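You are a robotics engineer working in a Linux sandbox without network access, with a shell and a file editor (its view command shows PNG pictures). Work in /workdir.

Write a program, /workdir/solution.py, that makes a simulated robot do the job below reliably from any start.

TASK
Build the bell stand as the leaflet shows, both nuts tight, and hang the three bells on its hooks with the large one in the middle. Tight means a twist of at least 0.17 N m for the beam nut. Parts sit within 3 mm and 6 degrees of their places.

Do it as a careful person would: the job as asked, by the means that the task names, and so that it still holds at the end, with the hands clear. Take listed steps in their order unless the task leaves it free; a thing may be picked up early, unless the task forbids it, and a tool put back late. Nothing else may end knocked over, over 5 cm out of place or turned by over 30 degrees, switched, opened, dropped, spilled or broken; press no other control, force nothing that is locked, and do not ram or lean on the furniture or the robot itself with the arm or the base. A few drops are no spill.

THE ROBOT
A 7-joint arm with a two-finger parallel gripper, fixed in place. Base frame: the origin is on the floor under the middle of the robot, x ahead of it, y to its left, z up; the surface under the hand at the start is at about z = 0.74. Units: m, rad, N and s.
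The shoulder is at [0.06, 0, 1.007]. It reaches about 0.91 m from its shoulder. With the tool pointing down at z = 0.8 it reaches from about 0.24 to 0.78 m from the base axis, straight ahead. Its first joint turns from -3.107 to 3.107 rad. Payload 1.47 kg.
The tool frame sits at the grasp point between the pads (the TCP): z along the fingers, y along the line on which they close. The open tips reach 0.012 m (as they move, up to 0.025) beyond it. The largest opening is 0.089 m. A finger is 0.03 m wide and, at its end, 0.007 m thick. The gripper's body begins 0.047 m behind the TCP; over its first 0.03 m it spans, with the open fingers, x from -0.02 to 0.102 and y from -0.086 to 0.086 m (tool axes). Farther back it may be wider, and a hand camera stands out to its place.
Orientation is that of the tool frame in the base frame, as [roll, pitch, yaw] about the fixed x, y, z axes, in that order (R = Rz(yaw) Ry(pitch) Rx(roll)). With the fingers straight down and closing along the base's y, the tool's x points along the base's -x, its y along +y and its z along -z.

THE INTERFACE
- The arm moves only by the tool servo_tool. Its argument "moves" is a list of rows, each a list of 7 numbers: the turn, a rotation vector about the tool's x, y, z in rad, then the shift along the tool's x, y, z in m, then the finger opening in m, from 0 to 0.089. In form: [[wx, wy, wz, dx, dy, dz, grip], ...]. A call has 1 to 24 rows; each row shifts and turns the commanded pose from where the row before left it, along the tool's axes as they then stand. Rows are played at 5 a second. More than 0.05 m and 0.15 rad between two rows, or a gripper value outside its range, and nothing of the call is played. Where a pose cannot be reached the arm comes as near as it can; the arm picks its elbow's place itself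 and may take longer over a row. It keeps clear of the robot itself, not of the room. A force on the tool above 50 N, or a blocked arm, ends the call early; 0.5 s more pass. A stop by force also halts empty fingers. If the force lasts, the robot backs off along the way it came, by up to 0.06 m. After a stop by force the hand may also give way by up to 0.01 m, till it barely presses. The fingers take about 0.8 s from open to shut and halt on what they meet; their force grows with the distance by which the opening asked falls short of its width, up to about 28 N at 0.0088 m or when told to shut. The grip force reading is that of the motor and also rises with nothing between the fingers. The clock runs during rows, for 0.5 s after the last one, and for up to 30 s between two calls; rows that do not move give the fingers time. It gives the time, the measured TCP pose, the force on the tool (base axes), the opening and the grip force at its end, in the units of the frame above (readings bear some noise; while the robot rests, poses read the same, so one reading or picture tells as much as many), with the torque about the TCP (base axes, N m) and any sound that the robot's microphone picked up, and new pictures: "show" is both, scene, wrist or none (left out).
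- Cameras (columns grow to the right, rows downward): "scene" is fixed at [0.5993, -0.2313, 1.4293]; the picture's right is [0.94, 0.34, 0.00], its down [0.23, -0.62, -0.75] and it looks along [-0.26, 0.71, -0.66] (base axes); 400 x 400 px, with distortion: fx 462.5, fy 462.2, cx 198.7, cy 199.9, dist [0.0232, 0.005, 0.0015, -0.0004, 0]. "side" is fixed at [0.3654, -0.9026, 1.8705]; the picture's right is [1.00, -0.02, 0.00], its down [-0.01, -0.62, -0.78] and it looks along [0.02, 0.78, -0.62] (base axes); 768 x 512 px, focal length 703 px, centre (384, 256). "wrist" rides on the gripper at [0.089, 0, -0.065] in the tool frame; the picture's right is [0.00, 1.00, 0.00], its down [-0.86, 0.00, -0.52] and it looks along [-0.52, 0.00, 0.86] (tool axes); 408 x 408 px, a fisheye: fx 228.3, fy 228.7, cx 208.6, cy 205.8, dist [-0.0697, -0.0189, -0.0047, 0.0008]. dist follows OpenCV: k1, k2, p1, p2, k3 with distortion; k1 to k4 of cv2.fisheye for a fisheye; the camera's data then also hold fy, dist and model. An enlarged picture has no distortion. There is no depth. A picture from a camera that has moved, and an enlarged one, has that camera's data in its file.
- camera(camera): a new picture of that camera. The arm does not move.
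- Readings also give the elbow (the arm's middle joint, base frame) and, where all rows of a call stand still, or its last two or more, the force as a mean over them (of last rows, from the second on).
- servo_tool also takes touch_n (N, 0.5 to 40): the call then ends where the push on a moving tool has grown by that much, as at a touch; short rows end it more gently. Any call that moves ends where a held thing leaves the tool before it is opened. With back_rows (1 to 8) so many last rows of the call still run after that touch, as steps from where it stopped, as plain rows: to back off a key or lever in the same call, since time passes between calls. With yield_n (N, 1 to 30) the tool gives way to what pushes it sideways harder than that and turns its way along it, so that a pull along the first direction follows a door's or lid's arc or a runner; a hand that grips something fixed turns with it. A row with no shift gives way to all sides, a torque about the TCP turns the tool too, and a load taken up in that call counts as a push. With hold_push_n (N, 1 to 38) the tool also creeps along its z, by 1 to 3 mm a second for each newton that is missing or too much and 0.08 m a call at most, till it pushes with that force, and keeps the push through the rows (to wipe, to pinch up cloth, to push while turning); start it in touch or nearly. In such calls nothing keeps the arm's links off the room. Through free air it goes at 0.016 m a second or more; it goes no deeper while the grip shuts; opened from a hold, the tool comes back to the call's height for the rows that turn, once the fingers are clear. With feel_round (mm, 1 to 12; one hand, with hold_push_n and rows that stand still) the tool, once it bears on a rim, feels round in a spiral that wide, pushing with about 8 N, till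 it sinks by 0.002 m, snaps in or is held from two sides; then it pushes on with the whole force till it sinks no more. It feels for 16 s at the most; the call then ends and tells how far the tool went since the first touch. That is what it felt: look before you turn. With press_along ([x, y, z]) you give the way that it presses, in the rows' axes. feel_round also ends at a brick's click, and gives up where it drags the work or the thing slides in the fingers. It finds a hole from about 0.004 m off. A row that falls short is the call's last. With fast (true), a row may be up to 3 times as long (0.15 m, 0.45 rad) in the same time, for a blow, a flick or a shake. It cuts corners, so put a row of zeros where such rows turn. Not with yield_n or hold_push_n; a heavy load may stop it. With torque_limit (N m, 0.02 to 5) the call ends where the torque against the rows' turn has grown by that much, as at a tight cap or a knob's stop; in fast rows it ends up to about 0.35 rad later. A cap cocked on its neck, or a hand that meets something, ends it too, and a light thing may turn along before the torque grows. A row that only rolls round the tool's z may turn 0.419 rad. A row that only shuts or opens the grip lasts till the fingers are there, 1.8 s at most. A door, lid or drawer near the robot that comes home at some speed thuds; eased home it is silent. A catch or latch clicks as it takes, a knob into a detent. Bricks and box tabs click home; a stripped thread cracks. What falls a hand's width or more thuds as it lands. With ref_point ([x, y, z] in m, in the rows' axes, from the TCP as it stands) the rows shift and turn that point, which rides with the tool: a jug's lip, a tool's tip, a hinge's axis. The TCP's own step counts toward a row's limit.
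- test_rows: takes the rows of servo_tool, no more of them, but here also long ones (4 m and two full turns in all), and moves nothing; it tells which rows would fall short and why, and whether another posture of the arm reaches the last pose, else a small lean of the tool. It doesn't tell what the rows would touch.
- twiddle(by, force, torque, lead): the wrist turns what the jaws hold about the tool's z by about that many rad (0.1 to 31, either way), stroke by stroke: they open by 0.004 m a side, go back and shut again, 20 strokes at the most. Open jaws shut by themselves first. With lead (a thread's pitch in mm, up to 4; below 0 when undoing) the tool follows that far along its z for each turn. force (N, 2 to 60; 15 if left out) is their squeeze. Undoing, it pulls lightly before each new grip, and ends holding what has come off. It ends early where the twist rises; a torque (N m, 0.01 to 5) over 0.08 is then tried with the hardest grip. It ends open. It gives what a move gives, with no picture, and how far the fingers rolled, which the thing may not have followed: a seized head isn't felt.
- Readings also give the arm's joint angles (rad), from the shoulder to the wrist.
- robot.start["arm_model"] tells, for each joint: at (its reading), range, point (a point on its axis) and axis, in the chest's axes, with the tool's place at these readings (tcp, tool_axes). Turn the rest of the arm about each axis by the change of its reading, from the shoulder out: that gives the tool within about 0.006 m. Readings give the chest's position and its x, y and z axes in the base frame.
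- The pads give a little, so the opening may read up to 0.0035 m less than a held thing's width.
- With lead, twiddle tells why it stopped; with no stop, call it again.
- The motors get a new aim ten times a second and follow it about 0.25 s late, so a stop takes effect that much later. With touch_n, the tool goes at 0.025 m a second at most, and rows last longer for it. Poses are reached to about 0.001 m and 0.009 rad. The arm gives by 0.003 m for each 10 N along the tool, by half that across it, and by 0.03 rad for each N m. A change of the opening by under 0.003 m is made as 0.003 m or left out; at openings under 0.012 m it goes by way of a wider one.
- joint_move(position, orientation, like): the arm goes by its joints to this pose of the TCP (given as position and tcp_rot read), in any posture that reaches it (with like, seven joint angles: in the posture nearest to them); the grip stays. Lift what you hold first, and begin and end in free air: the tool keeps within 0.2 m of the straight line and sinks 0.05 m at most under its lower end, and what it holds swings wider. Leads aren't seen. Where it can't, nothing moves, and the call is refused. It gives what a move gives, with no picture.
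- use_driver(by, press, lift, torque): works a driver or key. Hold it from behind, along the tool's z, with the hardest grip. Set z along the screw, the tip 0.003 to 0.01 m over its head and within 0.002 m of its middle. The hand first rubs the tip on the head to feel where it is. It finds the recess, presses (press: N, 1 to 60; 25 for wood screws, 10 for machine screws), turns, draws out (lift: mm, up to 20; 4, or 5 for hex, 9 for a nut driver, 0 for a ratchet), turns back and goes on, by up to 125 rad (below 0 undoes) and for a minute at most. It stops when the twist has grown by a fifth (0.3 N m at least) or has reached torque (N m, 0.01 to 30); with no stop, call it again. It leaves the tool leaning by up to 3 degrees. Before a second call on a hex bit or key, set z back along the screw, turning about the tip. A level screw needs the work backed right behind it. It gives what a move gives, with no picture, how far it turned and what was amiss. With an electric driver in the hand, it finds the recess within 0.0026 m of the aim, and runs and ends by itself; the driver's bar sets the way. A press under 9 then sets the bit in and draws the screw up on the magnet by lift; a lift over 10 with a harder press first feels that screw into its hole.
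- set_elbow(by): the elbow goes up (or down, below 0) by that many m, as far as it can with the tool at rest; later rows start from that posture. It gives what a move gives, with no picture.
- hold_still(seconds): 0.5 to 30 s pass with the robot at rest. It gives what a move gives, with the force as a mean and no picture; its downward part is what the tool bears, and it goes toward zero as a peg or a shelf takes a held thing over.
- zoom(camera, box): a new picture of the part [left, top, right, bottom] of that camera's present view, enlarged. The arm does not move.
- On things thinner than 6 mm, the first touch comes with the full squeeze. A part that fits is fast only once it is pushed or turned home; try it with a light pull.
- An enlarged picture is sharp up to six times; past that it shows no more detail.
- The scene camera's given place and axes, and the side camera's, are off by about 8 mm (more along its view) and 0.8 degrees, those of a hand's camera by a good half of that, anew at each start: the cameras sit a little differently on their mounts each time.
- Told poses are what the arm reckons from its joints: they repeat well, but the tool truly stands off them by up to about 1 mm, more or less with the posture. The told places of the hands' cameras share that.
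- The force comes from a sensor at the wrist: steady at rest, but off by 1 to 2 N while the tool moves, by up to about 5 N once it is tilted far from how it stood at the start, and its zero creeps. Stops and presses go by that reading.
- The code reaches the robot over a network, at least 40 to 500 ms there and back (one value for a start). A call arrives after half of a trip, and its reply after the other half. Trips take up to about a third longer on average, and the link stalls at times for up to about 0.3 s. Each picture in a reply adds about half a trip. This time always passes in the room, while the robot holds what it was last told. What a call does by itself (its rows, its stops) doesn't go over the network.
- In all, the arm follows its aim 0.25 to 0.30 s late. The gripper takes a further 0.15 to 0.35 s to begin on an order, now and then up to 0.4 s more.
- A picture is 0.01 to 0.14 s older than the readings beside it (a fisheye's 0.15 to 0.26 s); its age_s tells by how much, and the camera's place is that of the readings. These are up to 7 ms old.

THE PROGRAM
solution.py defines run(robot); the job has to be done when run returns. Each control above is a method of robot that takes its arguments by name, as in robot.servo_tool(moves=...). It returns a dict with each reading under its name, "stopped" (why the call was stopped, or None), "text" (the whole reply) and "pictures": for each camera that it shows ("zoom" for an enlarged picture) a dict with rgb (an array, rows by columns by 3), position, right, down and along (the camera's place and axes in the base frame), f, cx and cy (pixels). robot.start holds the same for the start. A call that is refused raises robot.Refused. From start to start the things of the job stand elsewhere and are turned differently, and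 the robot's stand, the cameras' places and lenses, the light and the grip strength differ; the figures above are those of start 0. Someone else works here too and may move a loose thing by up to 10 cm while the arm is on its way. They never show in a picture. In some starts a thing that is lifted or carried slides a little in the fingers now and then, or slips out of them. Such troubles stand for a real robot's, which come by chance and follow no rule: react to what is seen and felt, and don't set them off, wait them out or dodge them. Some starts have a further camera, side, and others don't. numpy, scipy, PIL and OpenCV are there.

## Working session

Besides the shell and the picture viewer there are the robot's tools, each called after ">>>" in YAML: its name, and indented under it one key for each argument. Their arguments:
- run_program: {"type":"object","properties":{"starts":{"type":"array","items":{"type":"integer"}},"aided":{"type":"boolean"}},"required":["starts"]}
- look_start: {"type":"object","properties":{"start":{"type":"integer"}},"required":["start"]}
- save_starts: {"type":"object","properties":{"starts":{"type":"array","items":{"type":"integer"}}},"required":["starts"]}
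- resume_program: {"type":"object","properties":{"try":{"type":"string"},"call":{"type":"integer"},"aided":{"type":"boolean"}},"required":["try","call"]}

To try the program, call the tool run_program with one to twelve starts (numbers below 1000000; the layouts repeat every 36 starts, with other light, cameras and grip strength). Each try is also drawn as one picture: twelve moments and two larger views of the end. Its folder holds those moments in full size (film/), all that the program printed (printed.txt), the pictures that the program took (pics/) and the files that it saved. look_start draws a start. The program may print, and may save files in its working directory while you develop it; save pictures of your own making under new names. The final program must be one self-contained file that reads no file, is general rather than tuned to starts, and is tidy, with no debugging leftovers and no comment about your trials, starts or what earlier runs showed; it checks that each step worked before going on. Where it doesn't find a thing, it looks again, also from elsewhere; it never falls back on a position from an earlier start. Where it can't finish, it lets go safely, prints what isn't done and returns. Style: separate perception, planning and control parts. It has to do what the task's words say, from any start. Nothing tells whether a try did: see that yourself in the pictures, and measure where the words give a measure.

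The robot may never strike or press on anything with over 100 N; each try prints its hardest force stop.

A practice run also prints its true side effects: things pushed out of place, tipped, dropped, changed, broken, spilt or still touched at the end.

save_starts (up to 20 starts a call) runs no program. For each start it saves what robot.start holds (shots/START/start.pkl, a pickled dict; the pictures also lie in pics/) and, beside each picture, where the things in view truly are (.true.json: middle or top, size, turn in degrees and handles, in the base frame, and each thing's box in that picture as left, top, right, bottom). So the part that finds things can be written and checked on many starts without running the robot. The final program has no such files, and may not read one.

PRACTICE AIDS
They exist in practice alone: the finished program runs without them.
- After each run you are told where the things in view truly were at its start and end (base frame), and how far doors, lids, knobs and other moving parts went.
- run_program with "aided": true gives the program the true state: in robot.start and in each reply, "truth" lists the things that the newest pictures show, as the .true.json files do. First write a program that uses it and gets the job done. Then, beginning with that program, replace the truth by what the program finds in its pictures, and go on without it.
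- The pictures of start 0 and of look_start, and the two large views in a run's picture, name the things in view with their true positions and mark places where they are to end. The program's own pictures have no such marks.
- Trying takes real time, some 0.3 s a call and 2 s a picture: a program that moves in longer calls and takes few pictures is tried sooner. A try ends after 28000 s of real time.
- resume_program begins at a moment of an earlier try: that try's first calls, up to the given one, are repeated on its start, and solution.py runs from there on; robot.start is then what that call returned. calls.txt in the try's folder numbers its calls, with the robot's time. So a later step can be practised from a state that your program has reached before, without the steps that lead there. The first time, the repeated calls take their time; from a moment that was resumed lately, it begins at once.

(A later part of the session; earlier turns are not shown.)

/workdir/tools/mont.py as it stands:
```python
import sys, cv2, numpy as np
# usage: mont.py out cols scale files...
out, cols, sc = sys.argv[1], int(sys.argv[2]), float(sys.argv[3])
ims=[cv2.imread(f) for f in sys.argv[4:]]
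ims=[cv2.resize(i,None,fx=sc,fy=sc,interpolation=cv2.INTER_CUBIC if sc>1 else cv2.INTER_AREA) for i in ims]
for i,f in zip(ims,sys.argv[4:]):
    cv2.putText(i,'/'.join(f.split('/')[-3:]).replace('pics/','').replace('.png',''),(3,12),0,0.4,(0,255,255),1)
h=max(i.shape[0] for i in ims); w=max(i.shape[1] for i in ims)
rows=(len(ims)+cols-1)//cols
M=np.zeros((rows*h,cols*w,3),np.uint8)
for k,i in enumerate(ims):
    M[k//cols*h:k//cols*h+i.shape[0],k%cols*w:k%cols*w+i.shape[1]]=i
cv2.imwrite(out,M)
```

>>> run_program:
  starts: [4,0,1,2]
  aided: true

```text
start 4: the program ran to its end; ended at 389 s after 226 calls; force stops 0; side effects: none; picture: runs/018_start4/film.png
truly, at the start (base frame, m): bell stand base middle [0.507, 0.203, 0.813], turned -86.0 degrees; hook beam middle [0.486, 0.569, 0.762], turned 84.0 degrees; brass pillar middle [0.364, 0.405, 0.792], turned 93.0 degrees; brass pillar middle [0.588, 0.512, 0.792], turned 91.0 degrees; small bell middle [0.387, 0.307, 0.77], turned -58.0 degrees; large bell middle [0.507, -0.046, 0.775], turned -18.0 degrees; small bell middle [0.389, 0.151, 0.77], turned -158.0 degrees; beam nut middle [0.386, 0.665, 0.752], turned -131.0 degrees; beam nut middle [0.497, 0.391, 0.752], turned -30.0 degrees; bell stand leaflet middle [0.695, 0.185, 0.873], turned -89.0 degrees
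truly, at the end (base frame, m): bell stand base middle [0.507, 0.203, 0.813], turned -86.0 degrees; hook beam middle [0.49, 0.201, 0.89], turned -86.0 degrees; brass pillar middle [0.513, 0.107, 0.816], turned 80.0 degrees; brass pillar middle [0.501, 0.297, 0.816], turned 154.0 degrees; small bell middle [0.387, 0.307, 0.77], turned -58.0 degrees; large bell middle [0.507, -0.046, 0.775], turned -18.0 degrees; small bell middle [0.389, 0.151, 0.77], turned -158.0 degrees; beam nut middle [0.386, 0.665, 0.752], turned -131.0 degrees; beam nut middle [0.497, 0.391, 0.752], turned -30.0 degrees; bell stand leaflet middle [0.695, 0.185, 0.873], turned -89.0 degrees
Setback: the beam is not in its place.
Setback: no way was found to move the beam.
Setback: no way was found to move the beam.
Setback: no way was found to move the beam.
Setback: no way was found to move the beam.
Setback: no way was found to move the beam.
Setback: no way was found to move the beam.
Setback: no way was found to move the beam.
Setback: no way was found to move the beam.
Not done: the beam, the first nut, the second nut, the large bell, the first small bell, the second small bell.

start 0: the program ran to its end; ended at 1125 s after 402 calls; force stops 0; side effects: none; picture: runs/018_start0/film.png
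truly, at the start (base frame, m): bell stand base middle [0.398, 0.352, 0.813], turned -105.0 degrees; hook beam middle [0.194, 0.705, 0.762], turned 8.0 degrees; brass pillar middle [0.264, 0.543, 0.792], turned 26.0 degrees; brass pillar middle [0.346, 0.488, 0.792], turned 158.0 degrees; small bell middle [0.522, 0.185, 0.77], turned 5.0 degrees; large bell middle [0.611, 0.21, 0.775], turned 66.0 degrees; small bell middle [0.633, 0.291, 0.77], turned -118.0 degrees; beam nut middle [0.268, 0.428, 0.752], turned 4.0 degrees; beam nut middle [0.111, 0.555, 0.752], turned -142.0 degrees; bell stand leaflet middle [0.528, 0.567, 0.873], turned -46.0 degrees
truly, at the end (base frame, m): bell stand base middle [0.398, 0.352, 0.813], turned -105.0 degrees; hook beam middle [0.414, 0.348, 0.89], turned 75.0 degrees; brass pillar middle [0.423, 0.443, 0.816], turned 101.0 degrees; brass pillar middle [0.372, 0.26, 0.816], turned 129.0 degrees; small bell middle [0.413, 0.291, 0.847], turned 76.0 degrees; large bell middle [0.428, 0.344, 0.842], turned 76.0 degrees; small bell middle [0.442, 0.397, 0.847], turned -106.0 degrees; beam nut middle [0.423, 0.443, 0.894], turned 118.0 degrees; beam nut middle [0.373, 0.26, 0.894], turned 91.0 degrees; bell stand leaflet middle [0.528, 0.567, 0.873], turned -46.0 degrees
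Setback: the turning stopped: it turns too hard, or the strokes slip, at about 0.29 N m.
The stand is built and the bells hang.

start 1: the program ran to its end; ended at 244 s after 164 calls; force stops 0; side effects: none; picture: runs/018_start1/film.png
truly, at the start (base frame, m): bell stand base middle [0.445, 0.173, 0.813], turned 86.0 degrees; hook beam middle [0.619, 0.503, 0.762], turned 163.0 degrees; brass pillar middle [0.692, 0.377, 0.792], turned -6.0 degrees; brass pillar middle [0.42, 0.557, 0.792], turned 134.0 degrees; small bell middle [0.374, -0.013, 0.77], turned -167.0 degrees; large bell middle [0.59, -0.251, 0.775], turned -84.0 degrees; small bell middle [0.458, -0.081, 0.77], turned 26.0 degrees; beam nut middle [0.36, 0.174, 0.752], turned 141.0 degrees; beam nut middle [0.373, 0.459, 0.752], turned -168.0 degrees
truly, at the end (base frame, m): bell stand base middle [0.445, 0.173, 0.813], turned 86.0 degrees; hook beam middle [0.429, 0.174, 0.89], turned -94.0 degrees; brass pillar middle [0.438, 0.078, 0.816], turned -9.0 degrees; brass pillar middle [0.451, 0.268, 0.816], turned 70.0 degrees; small bell middle [0.374, -0.013, 0.77], turned -167.0 degrees; large bell middle [0.59, -0.251, 0.775], turned -84.0 degrees; small bell middle [0.458, -0.081, 0.77], turned 26.0 degrees; beam nut middle [0.36, 0.174, 0.752], turned 141.0 degrees; beam nut middle [0.373, 0.459, 0.752], turned -168.0 degrees; bell stand leaflet middle [0.649, 0.108, 0.873], turned -91.0 degrees
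Setback: the beam is not in its place.
Setback: no way was found to move the beam.
Setback: no way was found to move the beam.
Setback: no way was found to move the beam.
Setback: no way was found to move the beam.
Setback: no way was found to move the beam.
Setback: no way was found to move the beam.
Setback: no way was found to move the beam.
Setback: no way was found to move the beam.
Not done: the beam, the first nut, the second nut, the large bell, the first small bell, the second small bell.

start 2: the program ran to its end; ended at 264 s after 186 calls; force stops 0; side effects: none; picture: runs/018_start2/film.png
truly, at the start (base frame, m): bell stand base middle [0.318, 0.467, 0.813], turned -28.0 degrees; hook beam middle [0.132, 0.769, 0.762], turned 63.0 degrees; brass pillar middle [0.082, 0.521, 0.792], turned -12.0 degrees; brass pillar middle [0.004, 0.588, 0.792], turned 53.0 degrees; small bell middle [0.218, 0.386, 0.77], turned 135.0 degrees; large bell middle [0.482, 0.308, 0.775], turned 67.0 degrees; small bell middle [0.3, 0.33, 0.77], turned 32.0 degrees; beam nut middle [0.141, 0.447, 0.752], turned -167.0 degrees; beam nut middle [0.134, 0.634, 0.752], turned -42.0 degrees
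truly, at the end (base frame, m): bell stand base middle [0.318, 0.467, 0.813], turned -27.0 degrees; hook beam middle [0.311, 0.453, 0.89], turned -27.0 degrees; brass pillar middle [0.234, 0.511, 0.816], turned -85.0 degrees; brass pillar middle [0.403, 0.423, 0.816], turned 20.0 degrees; small bell middle [0.218, 0.386, 0.77], turned 135.0 degrees; large bell middle [0.482, 0.308, 0.775], turned 67.0 degrees; small bell middle [0.3, 0.33, 0.77], turned 32.0 degrees; beam nut middle [0.141, 0.447, 0.752], turned -167.0 degrees; beam nut middle [0.134, 0.634, 0.752], turned -42.0 degrees
Setback: the beam is not in its place.
Setback: no way was found to move the beam.
Setback: no way was found to move the beam.
Setback: no way was found to move the beam.
Setback: no way was found to move the beam.
Setback: no way was found to move the beam.
Setback: no way was found to move the beam.
Setback: no way was found to move the beam.
Setback: no way was found to move the beam.
Not done: the beam, the first nut, the second nut, the large bell, the first small bell, the second small bell.
```

```bash
cd /workdir && grep -n "identify" runs/018_start{4,1,2}/log.txt | awk -F'[][ ]' '$2>125' | cut -c1-250 | head; grep -E "twiddle|fit .*(BAD|\] \[)|short|PLAN|ONWARD|raise" runs/018_start0/log.txt | sed -E 's/ +/ /g; s/, /,/g' | cut -c1-220
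```

```text
runs/018_start4/log.txt:151:[162 271s] identify [0.363 0.14  0.759] None
runs/018_start4/log.txt:152:[163 271s] identify [0.367 0.33  0.759] None
runs/018_start4/log.txt:156:[168 280s] identify [0.526 0.027 0.759] None
runs/018_start4/log.txt:162:[176 296s] identify [0.465 0.348 0.759] None
runs/018_start4/log.txt:167:[183 306s] identify [0.567 0.127 0.759] None
runs/018_start4/log.txt:174:[193 320s] identify [0.566 0.097 0.759] None
runs/018_start4/log.txt:175:[194 320s] identify [0.564 0.172 0.759] None
runs/018_start4/log.txt:180:[201 330s] identify [0.441 0.314 0.759] None
runs/018_start4/log.txt:185:[208 340s] identify [0.342 0.279 0.759] None
runs/018_start4/log.txt:186:[209 340s] identify [0.363 0.126 0.759] None
[52 82s] PLAN pillar [0.346 0.487 0.791] lean 0 -> first pillar lean 0 cost 1.4 0.2s
[57 90s] fit pillar [ 0.93 253. ] moved [ 0.4 1. -0.2] [-0. 0.1 0. ] [0.3462,0.4882,0.7913] yaw -0.0 tilt 0.1 ERR [0.2,0.2,-0.7] true yaw 158.0 tilt 0
[63 101s] fit pillar held [ 0.89 144.4 ] moved [-1.5 0.4 0.8] [ 0.2 0.2 -0.1] [0.3465,0.4871,0.8256] yaw 0.0 tilt 0.4 ERR [0.5,0.1,-1.4] true yaw 158.0 tilt 0
[68 106s] fit base [ 1. 229.] moved [-0.5 -0.4 0.1] [-0. 0. -0.] [0.3974,0.3515,0.8185] yaw 74.7 tilt 0.0 ERR [-0.6,-0.5,5.5] true yaw -105.0 tilt 0
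[69 106s] fit pillar held [ 0.93 168.5 ] moved [ 0.7 -0. -0.2] [0.1 0.3 0.2] [0.3721,0.2614,0.9499] yaw -30.4 tilt 0.4 ERR [0.1,-0.6,-1.1] true yaw 128.0 tilt 0
[75 116s] short 125.8
[78 125s] short -0.9
[82 132s] fit pillar [ 0.97 151. ] moved [-0. 0.2 -0.7] [0.1 0.1 0. ] [0.3724,0.26,0.8149] yaw -30.3 tilt 0.1 ERR [0.4,0.0,-1.1] true yaw 129.0 tilt 0
[82 132s] PLAN pillar [0.264 0.542 0.791] lean 0 -> second pillar lean 0 cost 1.4 0.1s
[86 137s] fit pillar [ 0.9 252. ] moved [ 0.9 1.4 -0.3] [0. 0.1 0. ] [0.265,0.5436,0.7911] yaw 0.0 tilt 0.1 ERR [1.0,0.6,-0.9] true yaw 26.0 tilt 0
[92 149s] fit pillar held [ 0.89 179.3 ] moved [-0.7 0.2 1. ] [0.4 0.2 0.1] [0.2649,0.5436,0.8253] yaw -0.2 tilt 0.4 ERR [0.9,-0.4,-1.7] true yaw 26.0 tilt 0
[97 155s] fit base [ 0.98 146. ] moved [0.8 0.8 0.1] [-0. -0. 0.1] [0.3982,0.3523,0.8186] yaw 74.9 tilt 0.0 ERR [0.2,0.3,5.6] true yaw -105.0 tilt 0
[98 155s] fit pillar held [ 0.92 142.9 ] moved [ 1.2 -0. -0. ] [0. 0.6 0. ] [0.4212,0.4439,0.9502] yaw 74.5 tilt 0.9 ERR [0.2,0.9,-0.8] true yaw 101.0 tilt 1
[104 165s] short 125.7
[107 174s] short -1.1
[111 180s] fit pillar [ 1. 133.8] moved [-0. -0.3 -0.3] [-0.1 0.1 -0. ] [0.4231,0.4438,0.8154] yaw 74.9 tilt 0.1 ERR [0.1,-0.2,-0.6] true yaw 101.0 tilt 0
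[111 180s] PLAN beam [0.192 0.703 0.761] lean 15 -> beam lean 15 cost 4.2 0.1s
[117 191s] fit beam [ 0.99 350. ] moved [1.1 1.2 0.4] [ 0. 0. -0.] [0.1935,0.7047,0.7616] yaw 8.4 tilt 0.0 ERR [-0.5,-0.3,-0.4] true yaw 8.0 tilt 0
[123 203s] fit beam held [ 0.98 183. ] moved [-0.2 1. 0.3] [-1. 0.1 -0.3] [0.1934,0.7048,0.7965] yaw 8.6 tilt 1.0 ERR [0.4,-0.2,-0.5] true yaw 9.0 tilt 0
[129 211s] fit base [ 1. 98.] moved [-0.2 -0.4 -0.1] [ 0. -0. -0.1] [0.398,0.3519,0.8185] yaw 74.8 tilt 0.0 ERR [0.0,-0.1,5.5] true yaw -105.0 tilt 0
[130 211s] fit beam held [ 0.98 104.9 ] moved [ 0. -0. 0.2] [ 0.1 -0.6 -0.2] [0.4133,0.3494,0.9196] yaw 74.8 tilt 0.4 ERR [0.3,0.4,-0.4] true yaw 75.0 tilt 1
[134 218s] short 21.8
[136 221s] short -0.4
[140 228s] fit beam [ 0.94 152.8 ] moved [ 0.4 0.3 -0.4] [-0. -0. -0.1] [0.414,0.348,0.8891] yaw 74.7 tilt 0.0 ERR [0.0,-0.0,-0.9] true yaw 75.0 tilt 0
[140 228s] PLAN nut [0.11 0.552 0.752] lean -30 -> [0.16 0.577 0.739] lean 62 cost 4.5 0.5s
[146 236s] fit nut [ 0.92 381. ] moved [1.2 2.2 0. ] [ 0.3 -0.4 -4.9] [0.1103,0.5554,0.7516] yaw -141.7 tilt 92.4 ERR [-0.7,0.4,-0.4] true yaw -142.0 tilt 93
[152 248s] fit nut held [ 0.83 329. ] [0.83,0.84,0.84,0.85,0.63,0.83,0.64,0.83] moved [-1. 1. 1.2] [-0.9 -2.8 -0.3] [0.1112,0.5568,0.7856] yaw -140.8 tilt 95.3 ERR [1.2,0.8,-1.4] true yaw -154.0 tilt 92
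[157 257s] fit nut held [ 0.79 330. ] [0.79,0.82,0.82,0.81,0.82,0.78,0.63,0.79] moved [ 0.3 -0. 0.1] [-0.1 1.9 0.3] [0.1594,0.578,0.7918] yaw -16.9 tilt 2.1 ERR [0.4,0.0,-1.2] true yaw 164.0 tilt 3
[163 268s] fit nut [ 0.92 379. ] moved [-0.9 1.2 0.1] [-0. -0. 0.] [0.159,0.5785,0.7566] yaw -16.9 tilt 0.0 ERR [-0.0,0.5,-0.4] true yaw 165.0 tilt 0
[163 268s] PLAN nut [0.159 0.579 0.757] lean 0 -> first nut lean 0 cost 1.9 0.1s
[168 274s] fit nut [ 0.85 400. ] [0.85,0.84,0.84] moved [ 0.1 0. -0.8] [0. 0. 0.] [0.1591,0.5786,0.7558] yaw -16.9 tilt 0.0 ERR [0.1,0.6,-1.2] true yaw 165.0 tilt 0
[174 286s] fit nut held [ 0.89 265. ] moved [0.2 0.9 0.5] [ 0.1 0. -0.1] [0.159,0.5786,0.7905] yaw -16.9 tilt 0.2 ERR [0.0,-0.4,-0.5] true yaw 165.0 tilt 0
[179 292s] fit base [ 1. 99.3] moved [-0.5 0.1 -0.1] [-0. 0. -0.] [0.3975,0.352,0.8184] yaw 74.7 tilt 0.0 ERR [-0.5,-0.0,5.4] true yaw -105.0 tilt 0
[180 292s] fit nut held [ 0.81 176. ] [0.81,0.81,0.81,0.83,0.81,0.82,0.39,0.57] moved [ 0.1 -0. -0.2] [-0. 0.1 0. ] [0.374,0.2608,0.9149] yaw -60.0 tilt 0.1 ERR [-0.0,0.8,-0.1] true yaw 122.0 tilt 0
[182 297s] short 12.4
[184 300s] short 5.2
[190 311s] fit nut [ 0.91 119.4 ] moved [-0. 0.3 -0.8] [ 0. 0. -0.] [0.3724,0.2606,0.9] yaw -60.3 tilt 0.0 ERR [-0.6,0.6,0.0] true yaw 85.0 tilt 0
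[193 314s] fit nut [ 0.84 231.7 ] [0.84,0.85,0.85,0.85,0.85] moved [-0.2 -0.3 -0.2] [ 0. -0. 0.] [0.3722,0.2604,0.8998] yaw -60.3 tilt 0.0 ERR [-0.8,0.4,-0.2] true yaw 85.0 tilt 0
[197 382s] twiddle {'by': 30.0,'torque': 0.08,'lead': 1.0} [0.3725,0.2595,0.9088] F [-0.2,0.59,0.36] T [-0.08,-0.02,-0.01] w 0.0379 0.0 q [0.27,-0.15,0.41,2.37,0.09,0.92,2.64] fingers rolled: 16.406 | strokes: 6
[198 445s] twiddle {'by': 24.622473770116947,'torque': 0.08,'lead': 1.0} [0.3724,0.2594,0.9058] F [0.04,0.84,-0.38] T [-0.09,-0.03,-0.01] w 0.0377 0.1 q [0.19,-0.15,0.49,2.38,0.1,0.9,2.64] fingers rolled: 15.708 | stroke
[199 481s] twiddle {'by': 8.914473770116947,'torque': 0.08,'lead': 1.0} [0.3728,0.26,0.9049] F [-0.07,0.75,0.23] T [-0.12,-0.04,-0.01] w 0.0379 0.1 q [0.35,-0.14,0.33,2.38,0.07,0.89,0.42] fingers rolled: 4.939 | strokes:
[200 538s] twiddle {'by': 7.0,'torque': 0.35} [0.3726,0.2597,0.9042] F [-0.25,1.02,0.59] T [-0.17,-0.05,-0.01] w 0.0377 0.0 q [0.35,-0.15,0.33,2.39,0.06,0.87,0.25] fingers rolled: 5.411 | strokes: 7 | stopped: it turns t
[200 538s] raise the turning stopped: it turns too hard,or the strokes slip,at about 0.29 N m
[208 558s] fit nut [ 0.82 182.1 ] [0.26,0.82,0.82,0.81,0.81] moved [ 0.2 0.2 -6.2] [-0. 0. 0.] [0.3725,0.2605,0.8936] yaw -60.3 tilt 0.0 ERR [-0.5,0.5,-0.4] true yaw 93.0 tilt 0
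[212 577s] twiddle {'by': 2.140009224437714,'torque': 0.08,'lead': 1.0} [0.3725,0.2601,0.9046] F [-0.22,0.99,0.73] T [-0.12,-0.05,0.0] w 0.0379 0.1 q fingers rolled: 0.0 | strokes: 2 | stopped: the twist at the wrist ros
[213 611s] twiddle {'by': 7.0,'torque': 0.35} [0.3728,0.2598,0.9036] F [-0.1,0.94,0.75] T [-0.1,0.01,0.0] w 0.0379 0.1 q [0.33,-0.14,0.35,2.38,0.07,0.9,2.14] fingers rolled: 6.999 | strokes: 3
[214 623s] twiddle {'by': 0.8,'torque': 0.18} [0.3728,0.2596,0.9036] F [-0.09,0.79,0.74] T [-0.11,-0.01,-0.01] w 0.0379 0.0 q [0.33,-0.14,0.36,2.38,0.07,0.9,2.15] fingers rolled: 0.017 | strokes: 2 | stopped: the twist a
[218 629s] fit nut [ 0.85 176.8 ] [0.85,0.85,0.85,0.85,0.84] moved [ 0. -0.3 0.8] [ 0. -0. 0.] [0.3725,0.2602,0.894] yaw -60.3 tilt 0.1 ERR [-0.5,0.2,0.0] true yaw 91.0 tilt 0
[218 629s] PLAN nut [0.269 0.428 0.751] lean 0 -> [0.252 0.452 0.752] lean 0 cost 6.1 0.9s
[224 636s] fit nut [ 1. 243.] moved [-0.1 -0.6 -0. ] [ 0. -0.2 -0.1] [0.269,0.4275,0.7515] yaw 4.3 tilt 91.8 ERR [1.0,-0.5,-0.5] true yaw 4.0 tilt 93
[230 649s] fit nut held [ 0.81 237. ] [0.81,0.82,0.81,0.82,0.81,0.81,0.57,0.29] moved [-0.3 0.9 0.2] [-0.4 -0.2 0. ] [0.2685,0.4272,0.7863] yaw 4.3 tilt 92.1 ERR [0.5,0.2,-0.7] true yaw -3.0 tilt 93
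[235 652s] fit nut held [ 0.8 240. ] [0.8,0.81,0.82,0.83,0.84,0.81,0.54,0.41] moved [-0.1 0. 0.1] [ 0. 0.2 -0.1] [0.2688,0.4545,0.7871] yaw 4.5 tilt 91.7 ERR [0.8,-0.5,-0.9] true yaw -17.0 tilt 92
[241 665s] fit nut [ 0.98 243. ] moved [-0.2 0.9 0.4] [ 0. -0.1 -0.2] [0.269,0.4543,0.7517] yaw 4.3 tilt 91.7 ERR [1.0,0.3,-0.3] true yaw 4.0 tilt 93
[241 665s] PLAN nut [0.269 0.454 0.752] lean 30 -> [0.265 0.454 0.741] lean -50 cost 6.8 0.3s
[246 673s] fit nut [ 1. 200.] moved [-0.1 0.3 -0.1] [-0. 0.5 0.1] [0.2689,0.4546,0.7514] yaw 4.4 tilt 92.2 ERR [0.9,0.6,-0.6] true yaw 4.0 tilt 93
[252 684s] fit nut held [ 0.94 187. ] moved [0.6 0.8 0.8] [-0.8 -0.1 -0.3] [0.2683,0.4555,0.7863] yaw 4.2 tilt 91.9 ERR [0.3,0.5,-0.7] true yaw 3.0 tilt 93
[257 691s] fit nut held [ 0.95 56.1 ] moved [-0. 0.1 -0.1] [-0.1 0.1 0.1] [0.269,0.4542,0.7927] yaw 4.2 tilt 12.1 ERR [1.0,0.2,-0.3] true yaw -177.0 tilt 13
[263 704s] fit nut [ 0.86 207.9 ] [0.86,0.86,0.86] moved [-0.2 0.3 -0.1] [-0. -0. -0.] [0.2652,0.4539,0.7564] yaw 4.2 tilt 0.0 ERR [0.2,0.9,-0.6] true yaw -177.0 tilt 0
[263 704s] PLAN nut [0.265 0.454 0.756] lean 0 -> second nut lean 0 cost 2.0 0.1s
[267 708s] fit nut [ 0.88 397. ] [0.88,0.88,0.87] moved [ 0.6 -0.4 -0.4] [ 0. -0. -0.] [0.2657,0.4535,0.756] yaw 4.2 tilt 0.0 ERR [0.7,0.5,-1.0] true yaw -177.0 tilt 0
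[273 721s] fit nut held [ 0.88 260. ] moved [-1. 1. -0.2] [-0.2 -0. 0.1] [0.2662,0.453,0.7907] yaw 4.1 tilt 0.2 ERR [0.2,0.0,-0.3] true yaw -177.0 tilt 0
[278 727s] fit base [ 0.89 90. ] moved [ 1. -0.2 -0. ] [ 0. -0. 0.1] [0.3985,0.3518,0.8184] yaw 74.8 tilt 0.0 ERR [0.5,-0.2,5.4] true yaw -105.0 tilt 0
[279 727s] fit nut held [ 0.81 217.2 ] [0.81,0.82,0.8,0.83,0.79,0.82,0.45,0.51] moved [ 0.2 0.1 -0.3] [-0.3 -0.4 0.2] [0.4215,0.4449,0.915] yaw -30.3 tilt 0.3 ERR [0.5,-0.1,0.0] true yaw 149.0 tilt 0
[283 735s] short 12.6
[285 738s] short 5.9
[291 750s] fit nut [ 0.78 216.6 ] [0.78,0.81,0.81,0.81,0.8] moved [ 0.1 -0.5 -0. ] [ 0. 0. -0.] [0.4235,0.443,0.9007] yaw -30.2 tilt 0.0 ERR [0.5,-0.0,0.7] true yaw 64.0 tilt 0
[294 754s] fit nut [ 0.78 215.6 ] [0.78,0.8,0.79,0.8,0.79] moved [ 0.3 -0.2 0. ] [ 0. 0. -0.] [0.4238,0.4428,0.9007] yaw -30.2 tilt 0.1 ERR [0.8,-0.2,0.7] true yaw 64.0 tilt 0
[298 824s] twiddle {'by': 30.0,'torque': 0.08,'lead': 1.0} [0.4235,0.4432,0.9095] F [-0.03,0.83,1.43] T [-0.13,0.0,0.0] w 0.0379 0.0 q fingers rolled: 17.104 | strokes: 6
[299 886s] twiddle {'by': 29.751470956591817,'torque': 0.08,'lead': 1.0} [0.4232,0.4427,0.9074] F [-0.3,1.18,1.62] T [-0.16,-0.03,0.0] w 0.0379 0.0 q fingers rolled: 15.708 | strokes: 6
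[300 920s] twiddle {'by': 14.043470956591817,'torque': 0.08,'lead': 1.0} [0.4233,0.443,0.9066] F [-0.26,1.0,1.82] T [-0.14,-0.02,0.0] w 0.0379 0.0 q [0.58,0.42,0.35,1.7,-0.15,1.06,0.17] fingers rolled: 3.194 | strokes: 4
[301 963s] twiddle {'by': 7.0,'torque': 0.35} [0.4234,0.4429,0.9043] F [-0.21,0.9,1.76] T [-0.17,-0.03,0.01] w 0.0377 0.0 q fingers rolled: 6.999 | strokes: 6
[302 976s] twiddle {'by': 0.8,'torque': 0.18} [0.4232,0.4429,0.9046] F [-0.12,0.73,1.55] T [-0.1,-0.01,0.01] w 0.0379 0.1 q fingers rolled: 0.017 | strokes: 2 | stopped: the twist at the wrist rose to the torque asked fo
[306 983s] fit nut [ 0.78 193.5 ] [0.78,0.81,0.8,0.78,0.79] moved [-0. 0.4 0.3] [ 0. 0. -0.] [0.4237,0.4432,0.8945] yaw -30.2 tilt 0.1 ERR [0.7,0.2,0.5] true yaw 118.0 tilt 0
[306 983s] PLAN large bell [0.61 0.21 0.775] lean -10 -> large bell lean -10 cost 1.9 0.7s
[311 989s] fit large bell [ 0.96 390. ] moved [ 0.9 -0.5 0.2] [ 0. 0. -4.3] [0.6113,0.2098,0.7747] yaw 66.0 tilt 0.1 ERR [0.3,-0.2,-0.3] true yaw 66.0 tilt 0
[317 1000s] fit large bell held [ 0.91 276. ] moved [-0.1 1. 0.1] [-0.1 -0.1 0.1] [0.6112,0.21,0.8095] yaw 66.0 tilt 0.1 ERR [0.2,-0.0,-0.5] true yaw 66.0 tilt 0
[321 1004s] fit base [ 0.72 81. ] [0.46,0.72,0.73] moved [ 5.9 -1.9 -0.1] [0. 0. 0.] [0.4043,0.3499,0.8182] yaw 74.8 tilt 0.0 ERR [6.3,-2.1,5.2] true yaw -105.0 tilt 0
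[322 1004s] fit large bell held [ 0.9 222.3] moved [-0. -0. 0.2] [ 0.1 0.2 -0.1] [0.484,0.3299,0.8525] yaw 74.5 tilt 0.2 ERR [-0.0,-0.1,-0.5] true yaw 74.0 tilt 0
[327 1014s] short 2.5
[331 1021s] fit large bell [ 0.99 241. ] moved [-2.9 0.9 -0. ] [ 0.1 -0.3 1.5] [0.4277,0.3439,0.8408] yaw 76.2 tilt 0.3 ERR [-0.3,-0.1,-1.2] true yaw 76.0 tilt 0
[331 1021s] PLAN small bell [0.521 0.185 0.769] lean -10 -> first small bell lean -10 cost 2.0 0.5s
[335 1025s] fit small bell [ 0.98 389. ] moved [0.6 0.1 0.1] [-0. -0.1 -0.1] [0.522,0.1852,0.7696] yaw 5.0 tilt 0.1 ERR [-0.0,0.2,-0.4] true yaw 5.0 tilt 0
[341 1037s] fit small bell held [ 0.9 298. ] moved [0.7 1. 0.4] [-0.2 0.1 0.2] [0.5214,0.1852,0.8039] yaw 4.9 tilt 0.3 ERR [-0.6,0.2,-1.1] true yaw 5.0 tilt 0
[345 1041s] fit base [ 0.76 74. ] [0.76,0.76,0.76] moved [-0.1 -0.1 0.1] [-0. 0. 0.] [0.4042,0.3498,0.8183] yaw 74.8 tilt 0.0 ERR [6.2,-2.2,5.3] true yaw -105.0 tilt 0
[346 1041s] fit small bell held [ 0.95 236.1 ] moved [0. 0. 0.] [ 0. -0.1 -0.2] [0.4749,0.2748,0.8579] yaw 75.0 tilt 0.3 ERR [-0.1,-0.2,-1.1] true yaw 75.0 tilt 0
[351 1051s] short 2.6
[355 1058s] fit small bell [ 0.94 269.9 ] moved [-3.1 -0.2 0.6] [-0.9 0.1 1.6] [0.4132,0.2902,0.8468] yaw 76.4 tilt 0.9 ERR [0.2,-0.8,-0.2] true yaw 76.0 tilt 1
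[355 1058s] PLAN small bell [0.632 0.291 0.769] lean -10 -> second small bell lean -10 cost 2.1 0.3s
[359 1062s] fit small bell [ 0.98 404. ] moved [ 1.4 -0.6 0.4] [ 0. -0. -2.9] [0.6333,0.2907,0.7698] yaw 62.0 tilt 0.1 ERR [0.3,-0.3,-0.2] true yaw -118.0 tilt 0
[365 1074s] fit small bell held [ 0.94 296. ] moved [0.2 0.5 0.7] [ 0.4 0.1 -0.1] [0.6329,0.291,0.8043] yaw 61.9 tilt 0.3 ERR [-0.1,-0.0,-0.7] true yaw -118.0 tilt 0
[369 1078s] fit base [ 0.81 70. ] [0.81,0.81,0.81] moved [ 0.8 -0.4 -0.1] [ 0. -0. 0.1] [0.405,0.3494,0.8182] yaw 74.9 tilt 0.0 ERR [7.0,-2.6,5.2] true yaw -105.0 tilt 0
[370 1078s] fit small bell held [ 0.93 237.7 ] moved [ 0.1 -0.1 -0. ] [0.1 0.1 0.1] [0.5043,0.3809,0.858] yaw 74.8 tilt 0.2 ERR [0.3,-0.1,-1.0] true yaw -105.0 tilt 0
[375 1087s] short 2.6
[379 1094s] fit small bell [ 0.99 264.2 ] [0.68,0.99] moved [-4.6 1.5 0.2] [ 0.3 1.1 -0.5] [0.4419,0.3971,0.8463] yaw 74.4 tilt 1.2 ERR [-0.1,0.1,-0.7] true yaw -106.0 tilt 1
[383 1100s] fit small bell [ 0.98 231.4 ] [0.3,0.98] moved [-4.6 1.7 0.5] [ 0.3 1.1 -0.6] [0.4419,0.3973,0.8466] yaw 74.2 tilt 1.1 ERR [-0.1,0.3,-0.4] true yaw -106.0 tilt 1
[387 1108s] fit small bell [ 0.98 98.7 ] [0.65,0.98] moved [-5. 2.2 -0.6] [2.2 5. 2.4] [0.4435,0.3969,0.8455] yaw 77.2 tilt 5.4 ERR [1.5,-0.1,-1.5] true yaw -106.0 tilt 1
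[390 1112s] fit base [ 0.95 110. ] [0.17,0.35,0.95] moved [-6.9 2.5 0.1] [-0. 0. -0.1] [0.3981,0.3519,0.8184] yaw 74.8 tilt 0.0 ERR [0.1,-0.1,5.4] true yaw -105.0 tilt 0
[391 1112s] fit pillar [ 1. 35.] moved [-0.3 -0.4 0.2] [-0. -0.1 -0. ] [0.3728,0.2599,0.815] yaw -30.2 tilt 0.1 ERR [0.8,-0.1,-1.0] true yaw 129.0 tilt 0
[392 1112s] fit pillar [ 1. 38.9] moved [-0.1 0.1 0. ] [-0. -0.1 -0. ] [0.423,0.4434,0.8152] yaw 74.8 tilt 0.1 ERR [-0.0,0.4,-0.8] true yaw 101.0 tilt 0
[393 1112s] fit beam [ 0.8 90.3] [0.8,0.49,0.81] moved [0.1 0.4 0.2] [-0. -0. -0.3] [0.4142,0.3483,0.8892] yaw 74.4 tilt 0.0 ERR [0.2,0.3,-0.8] true yaw 75.0 tilt 0
[394 1112s] fit nut [ 0.97 274. ] moved [-0.3 0.1 -0.7] [ 0. 0.1 -0. ] [0.373,0.2602,0.8933] yaw -60.2 tilt 0.1 ERR [0.0,0.2,-0.7] true yaw 91.0 tilt 0
[395 1112s] fit nut [ 0.94 213.8 ] moved [-0.5 -0. -0.6] [-0. 0.1 0. ] [0.423,0.4433,0.894] yaw -30.2 tilt 0.2 ERR [-0.0,0.3,-0.0] true yaw 118.0 tilt 0
[396 1112s] fit large bell [ 1. 232.4] [0.28,1.0] moved [ 6.5 -1.6 0.2] [-0.4 -2.1 -0.3] [0.4267,0.3446,0.8411] yaw 75.8 tilt 2.5 ERR [-1.3,0.6,-0.9] true yaw 76.0 tilt 0
[397 1112s] fit small bell BAD [ 0.35 149.7 ] [0.35,0.42,0.4] moved [-0.4 -0.6 0.1] [-0.5 1.2 0.1] [0.4073,0.2919,0.847] yaw 76.4 tilt 1.9 ERR [-5.7,0.9,0.0] true yaw 76.0 tilt 1
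[400 1120s] fit small bell [ 0.81 235.6 ] [0.81,0.81,0.81] moved [ 5.7 -1.1 -0.7] [-1. -5.5 -8.8] [0.4101,0.2919,0.8461] yaw 67.5 tilt 5.6 ERR [-2.9,0.9,-0.9] true yaw 76.0 tilt 1
[401 1120s] fit small bell [ 0.95 153.7 ] [0.08,0.95] moved [ 6.7 -2.9 0.3] [-2.2 -3.6 -2.3] [0.4415,0.3975,0.846] yaw 74.8 tilt 1.4 ERR [-0.5,0.5,-1.0] true yaw -106.0 tilt 1
```

View /workdir/runs/018_start0/film.png

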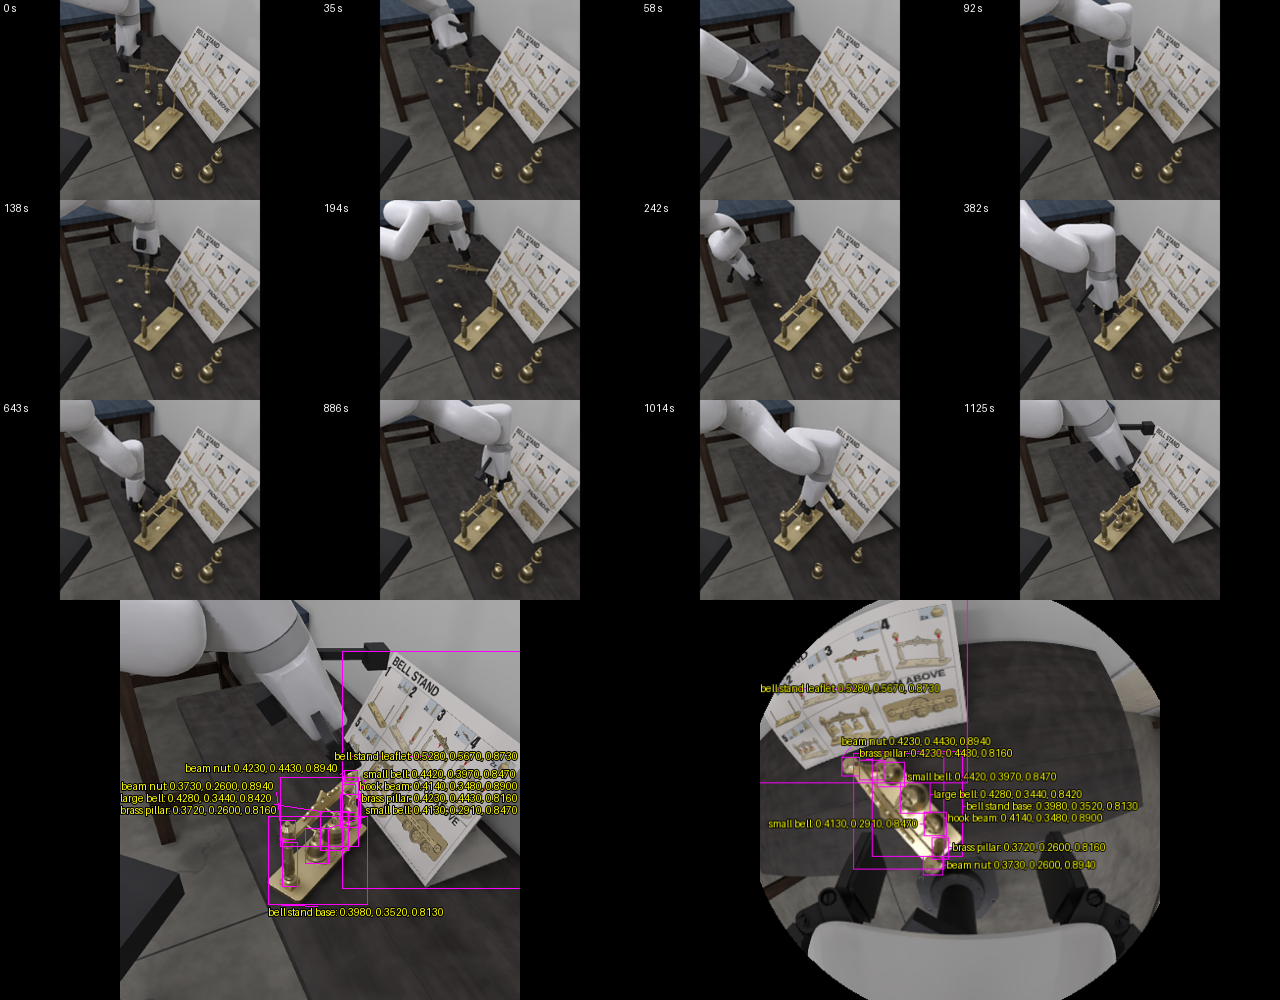

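```bash
cd /workdir && python3 tools/mont.py tmp/a.png 4 0.95 runs/018_start0/dbg/{0321,0345,0393,0397,0168,0273,0291,0230}*.jpg; grep "identify.*beam" runs/018_start{4,1,2}/log.txt | cut -c1-200
```

```text
runs/018_start4/log.txt:[48 79s] identify [0.475 0.561 0.759] ('beam', '[0.4873, 0.5702, 0.7612] yaw 84.1 tilt 0.0 ERR [1.3, 1.2, -0.8] true yaw 84.0 tilt 0', array([  0.96, 336.  ]))
runs/018_start4/log.txt:[222 359s] identify [0.452 0.165 0.759] ('beam', '[0.4776, 0.1395, 0.7613] yaw 93.3 tilt 0.0 ERR [-12.4, -61.5, -128.7] true yaw -86.0 tilt 0', array([  0.66, 155.  ]))
runs/018_start1/log.txt:[39 60s] identify [0.584 0.484 0.759] ('beam', '[0.6171, 0.5033, 0.7609] yaw 162.7 tilt 0.0 ERR [-1.9, 0.3, -1.1] true yaw 163.0 tilt 0', array([  0.98, 204.  ]))
runs/018_start1/log.txt:[160 228s] identify [0.385 0.168 0.759] ('beam', '[0.4038, 0.1459, 0.761] yaw 86.2 tilt 0.0 ERR [-25.2, -28.1, -129.0] true yaw -94.0 tilt 0', array([  0.67, 130.  ]))
runs/018_start2/log.txt:[44 59s] identify [0.105 0.691 0.759] ('beam', '[0.1332, 0.7741, 0.7613] yaw 62.6 tilt 0.0 ERR [1.2, 5.1, -0.7] true yaw 63.0 tilt 0', array([  0.94, 313.  ]))
runs/018_start2/log.txt:[185 255s] identify [0.376 0.496 0.759] ('beam', '[0.4207, 0.4526, 0.7612] yaw -27.9 tilt 0.0 ERR [109.7, -0.4, -128.8] true yaw -27.0 tilt 0', array([  0.64, 104.1 ]))
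```

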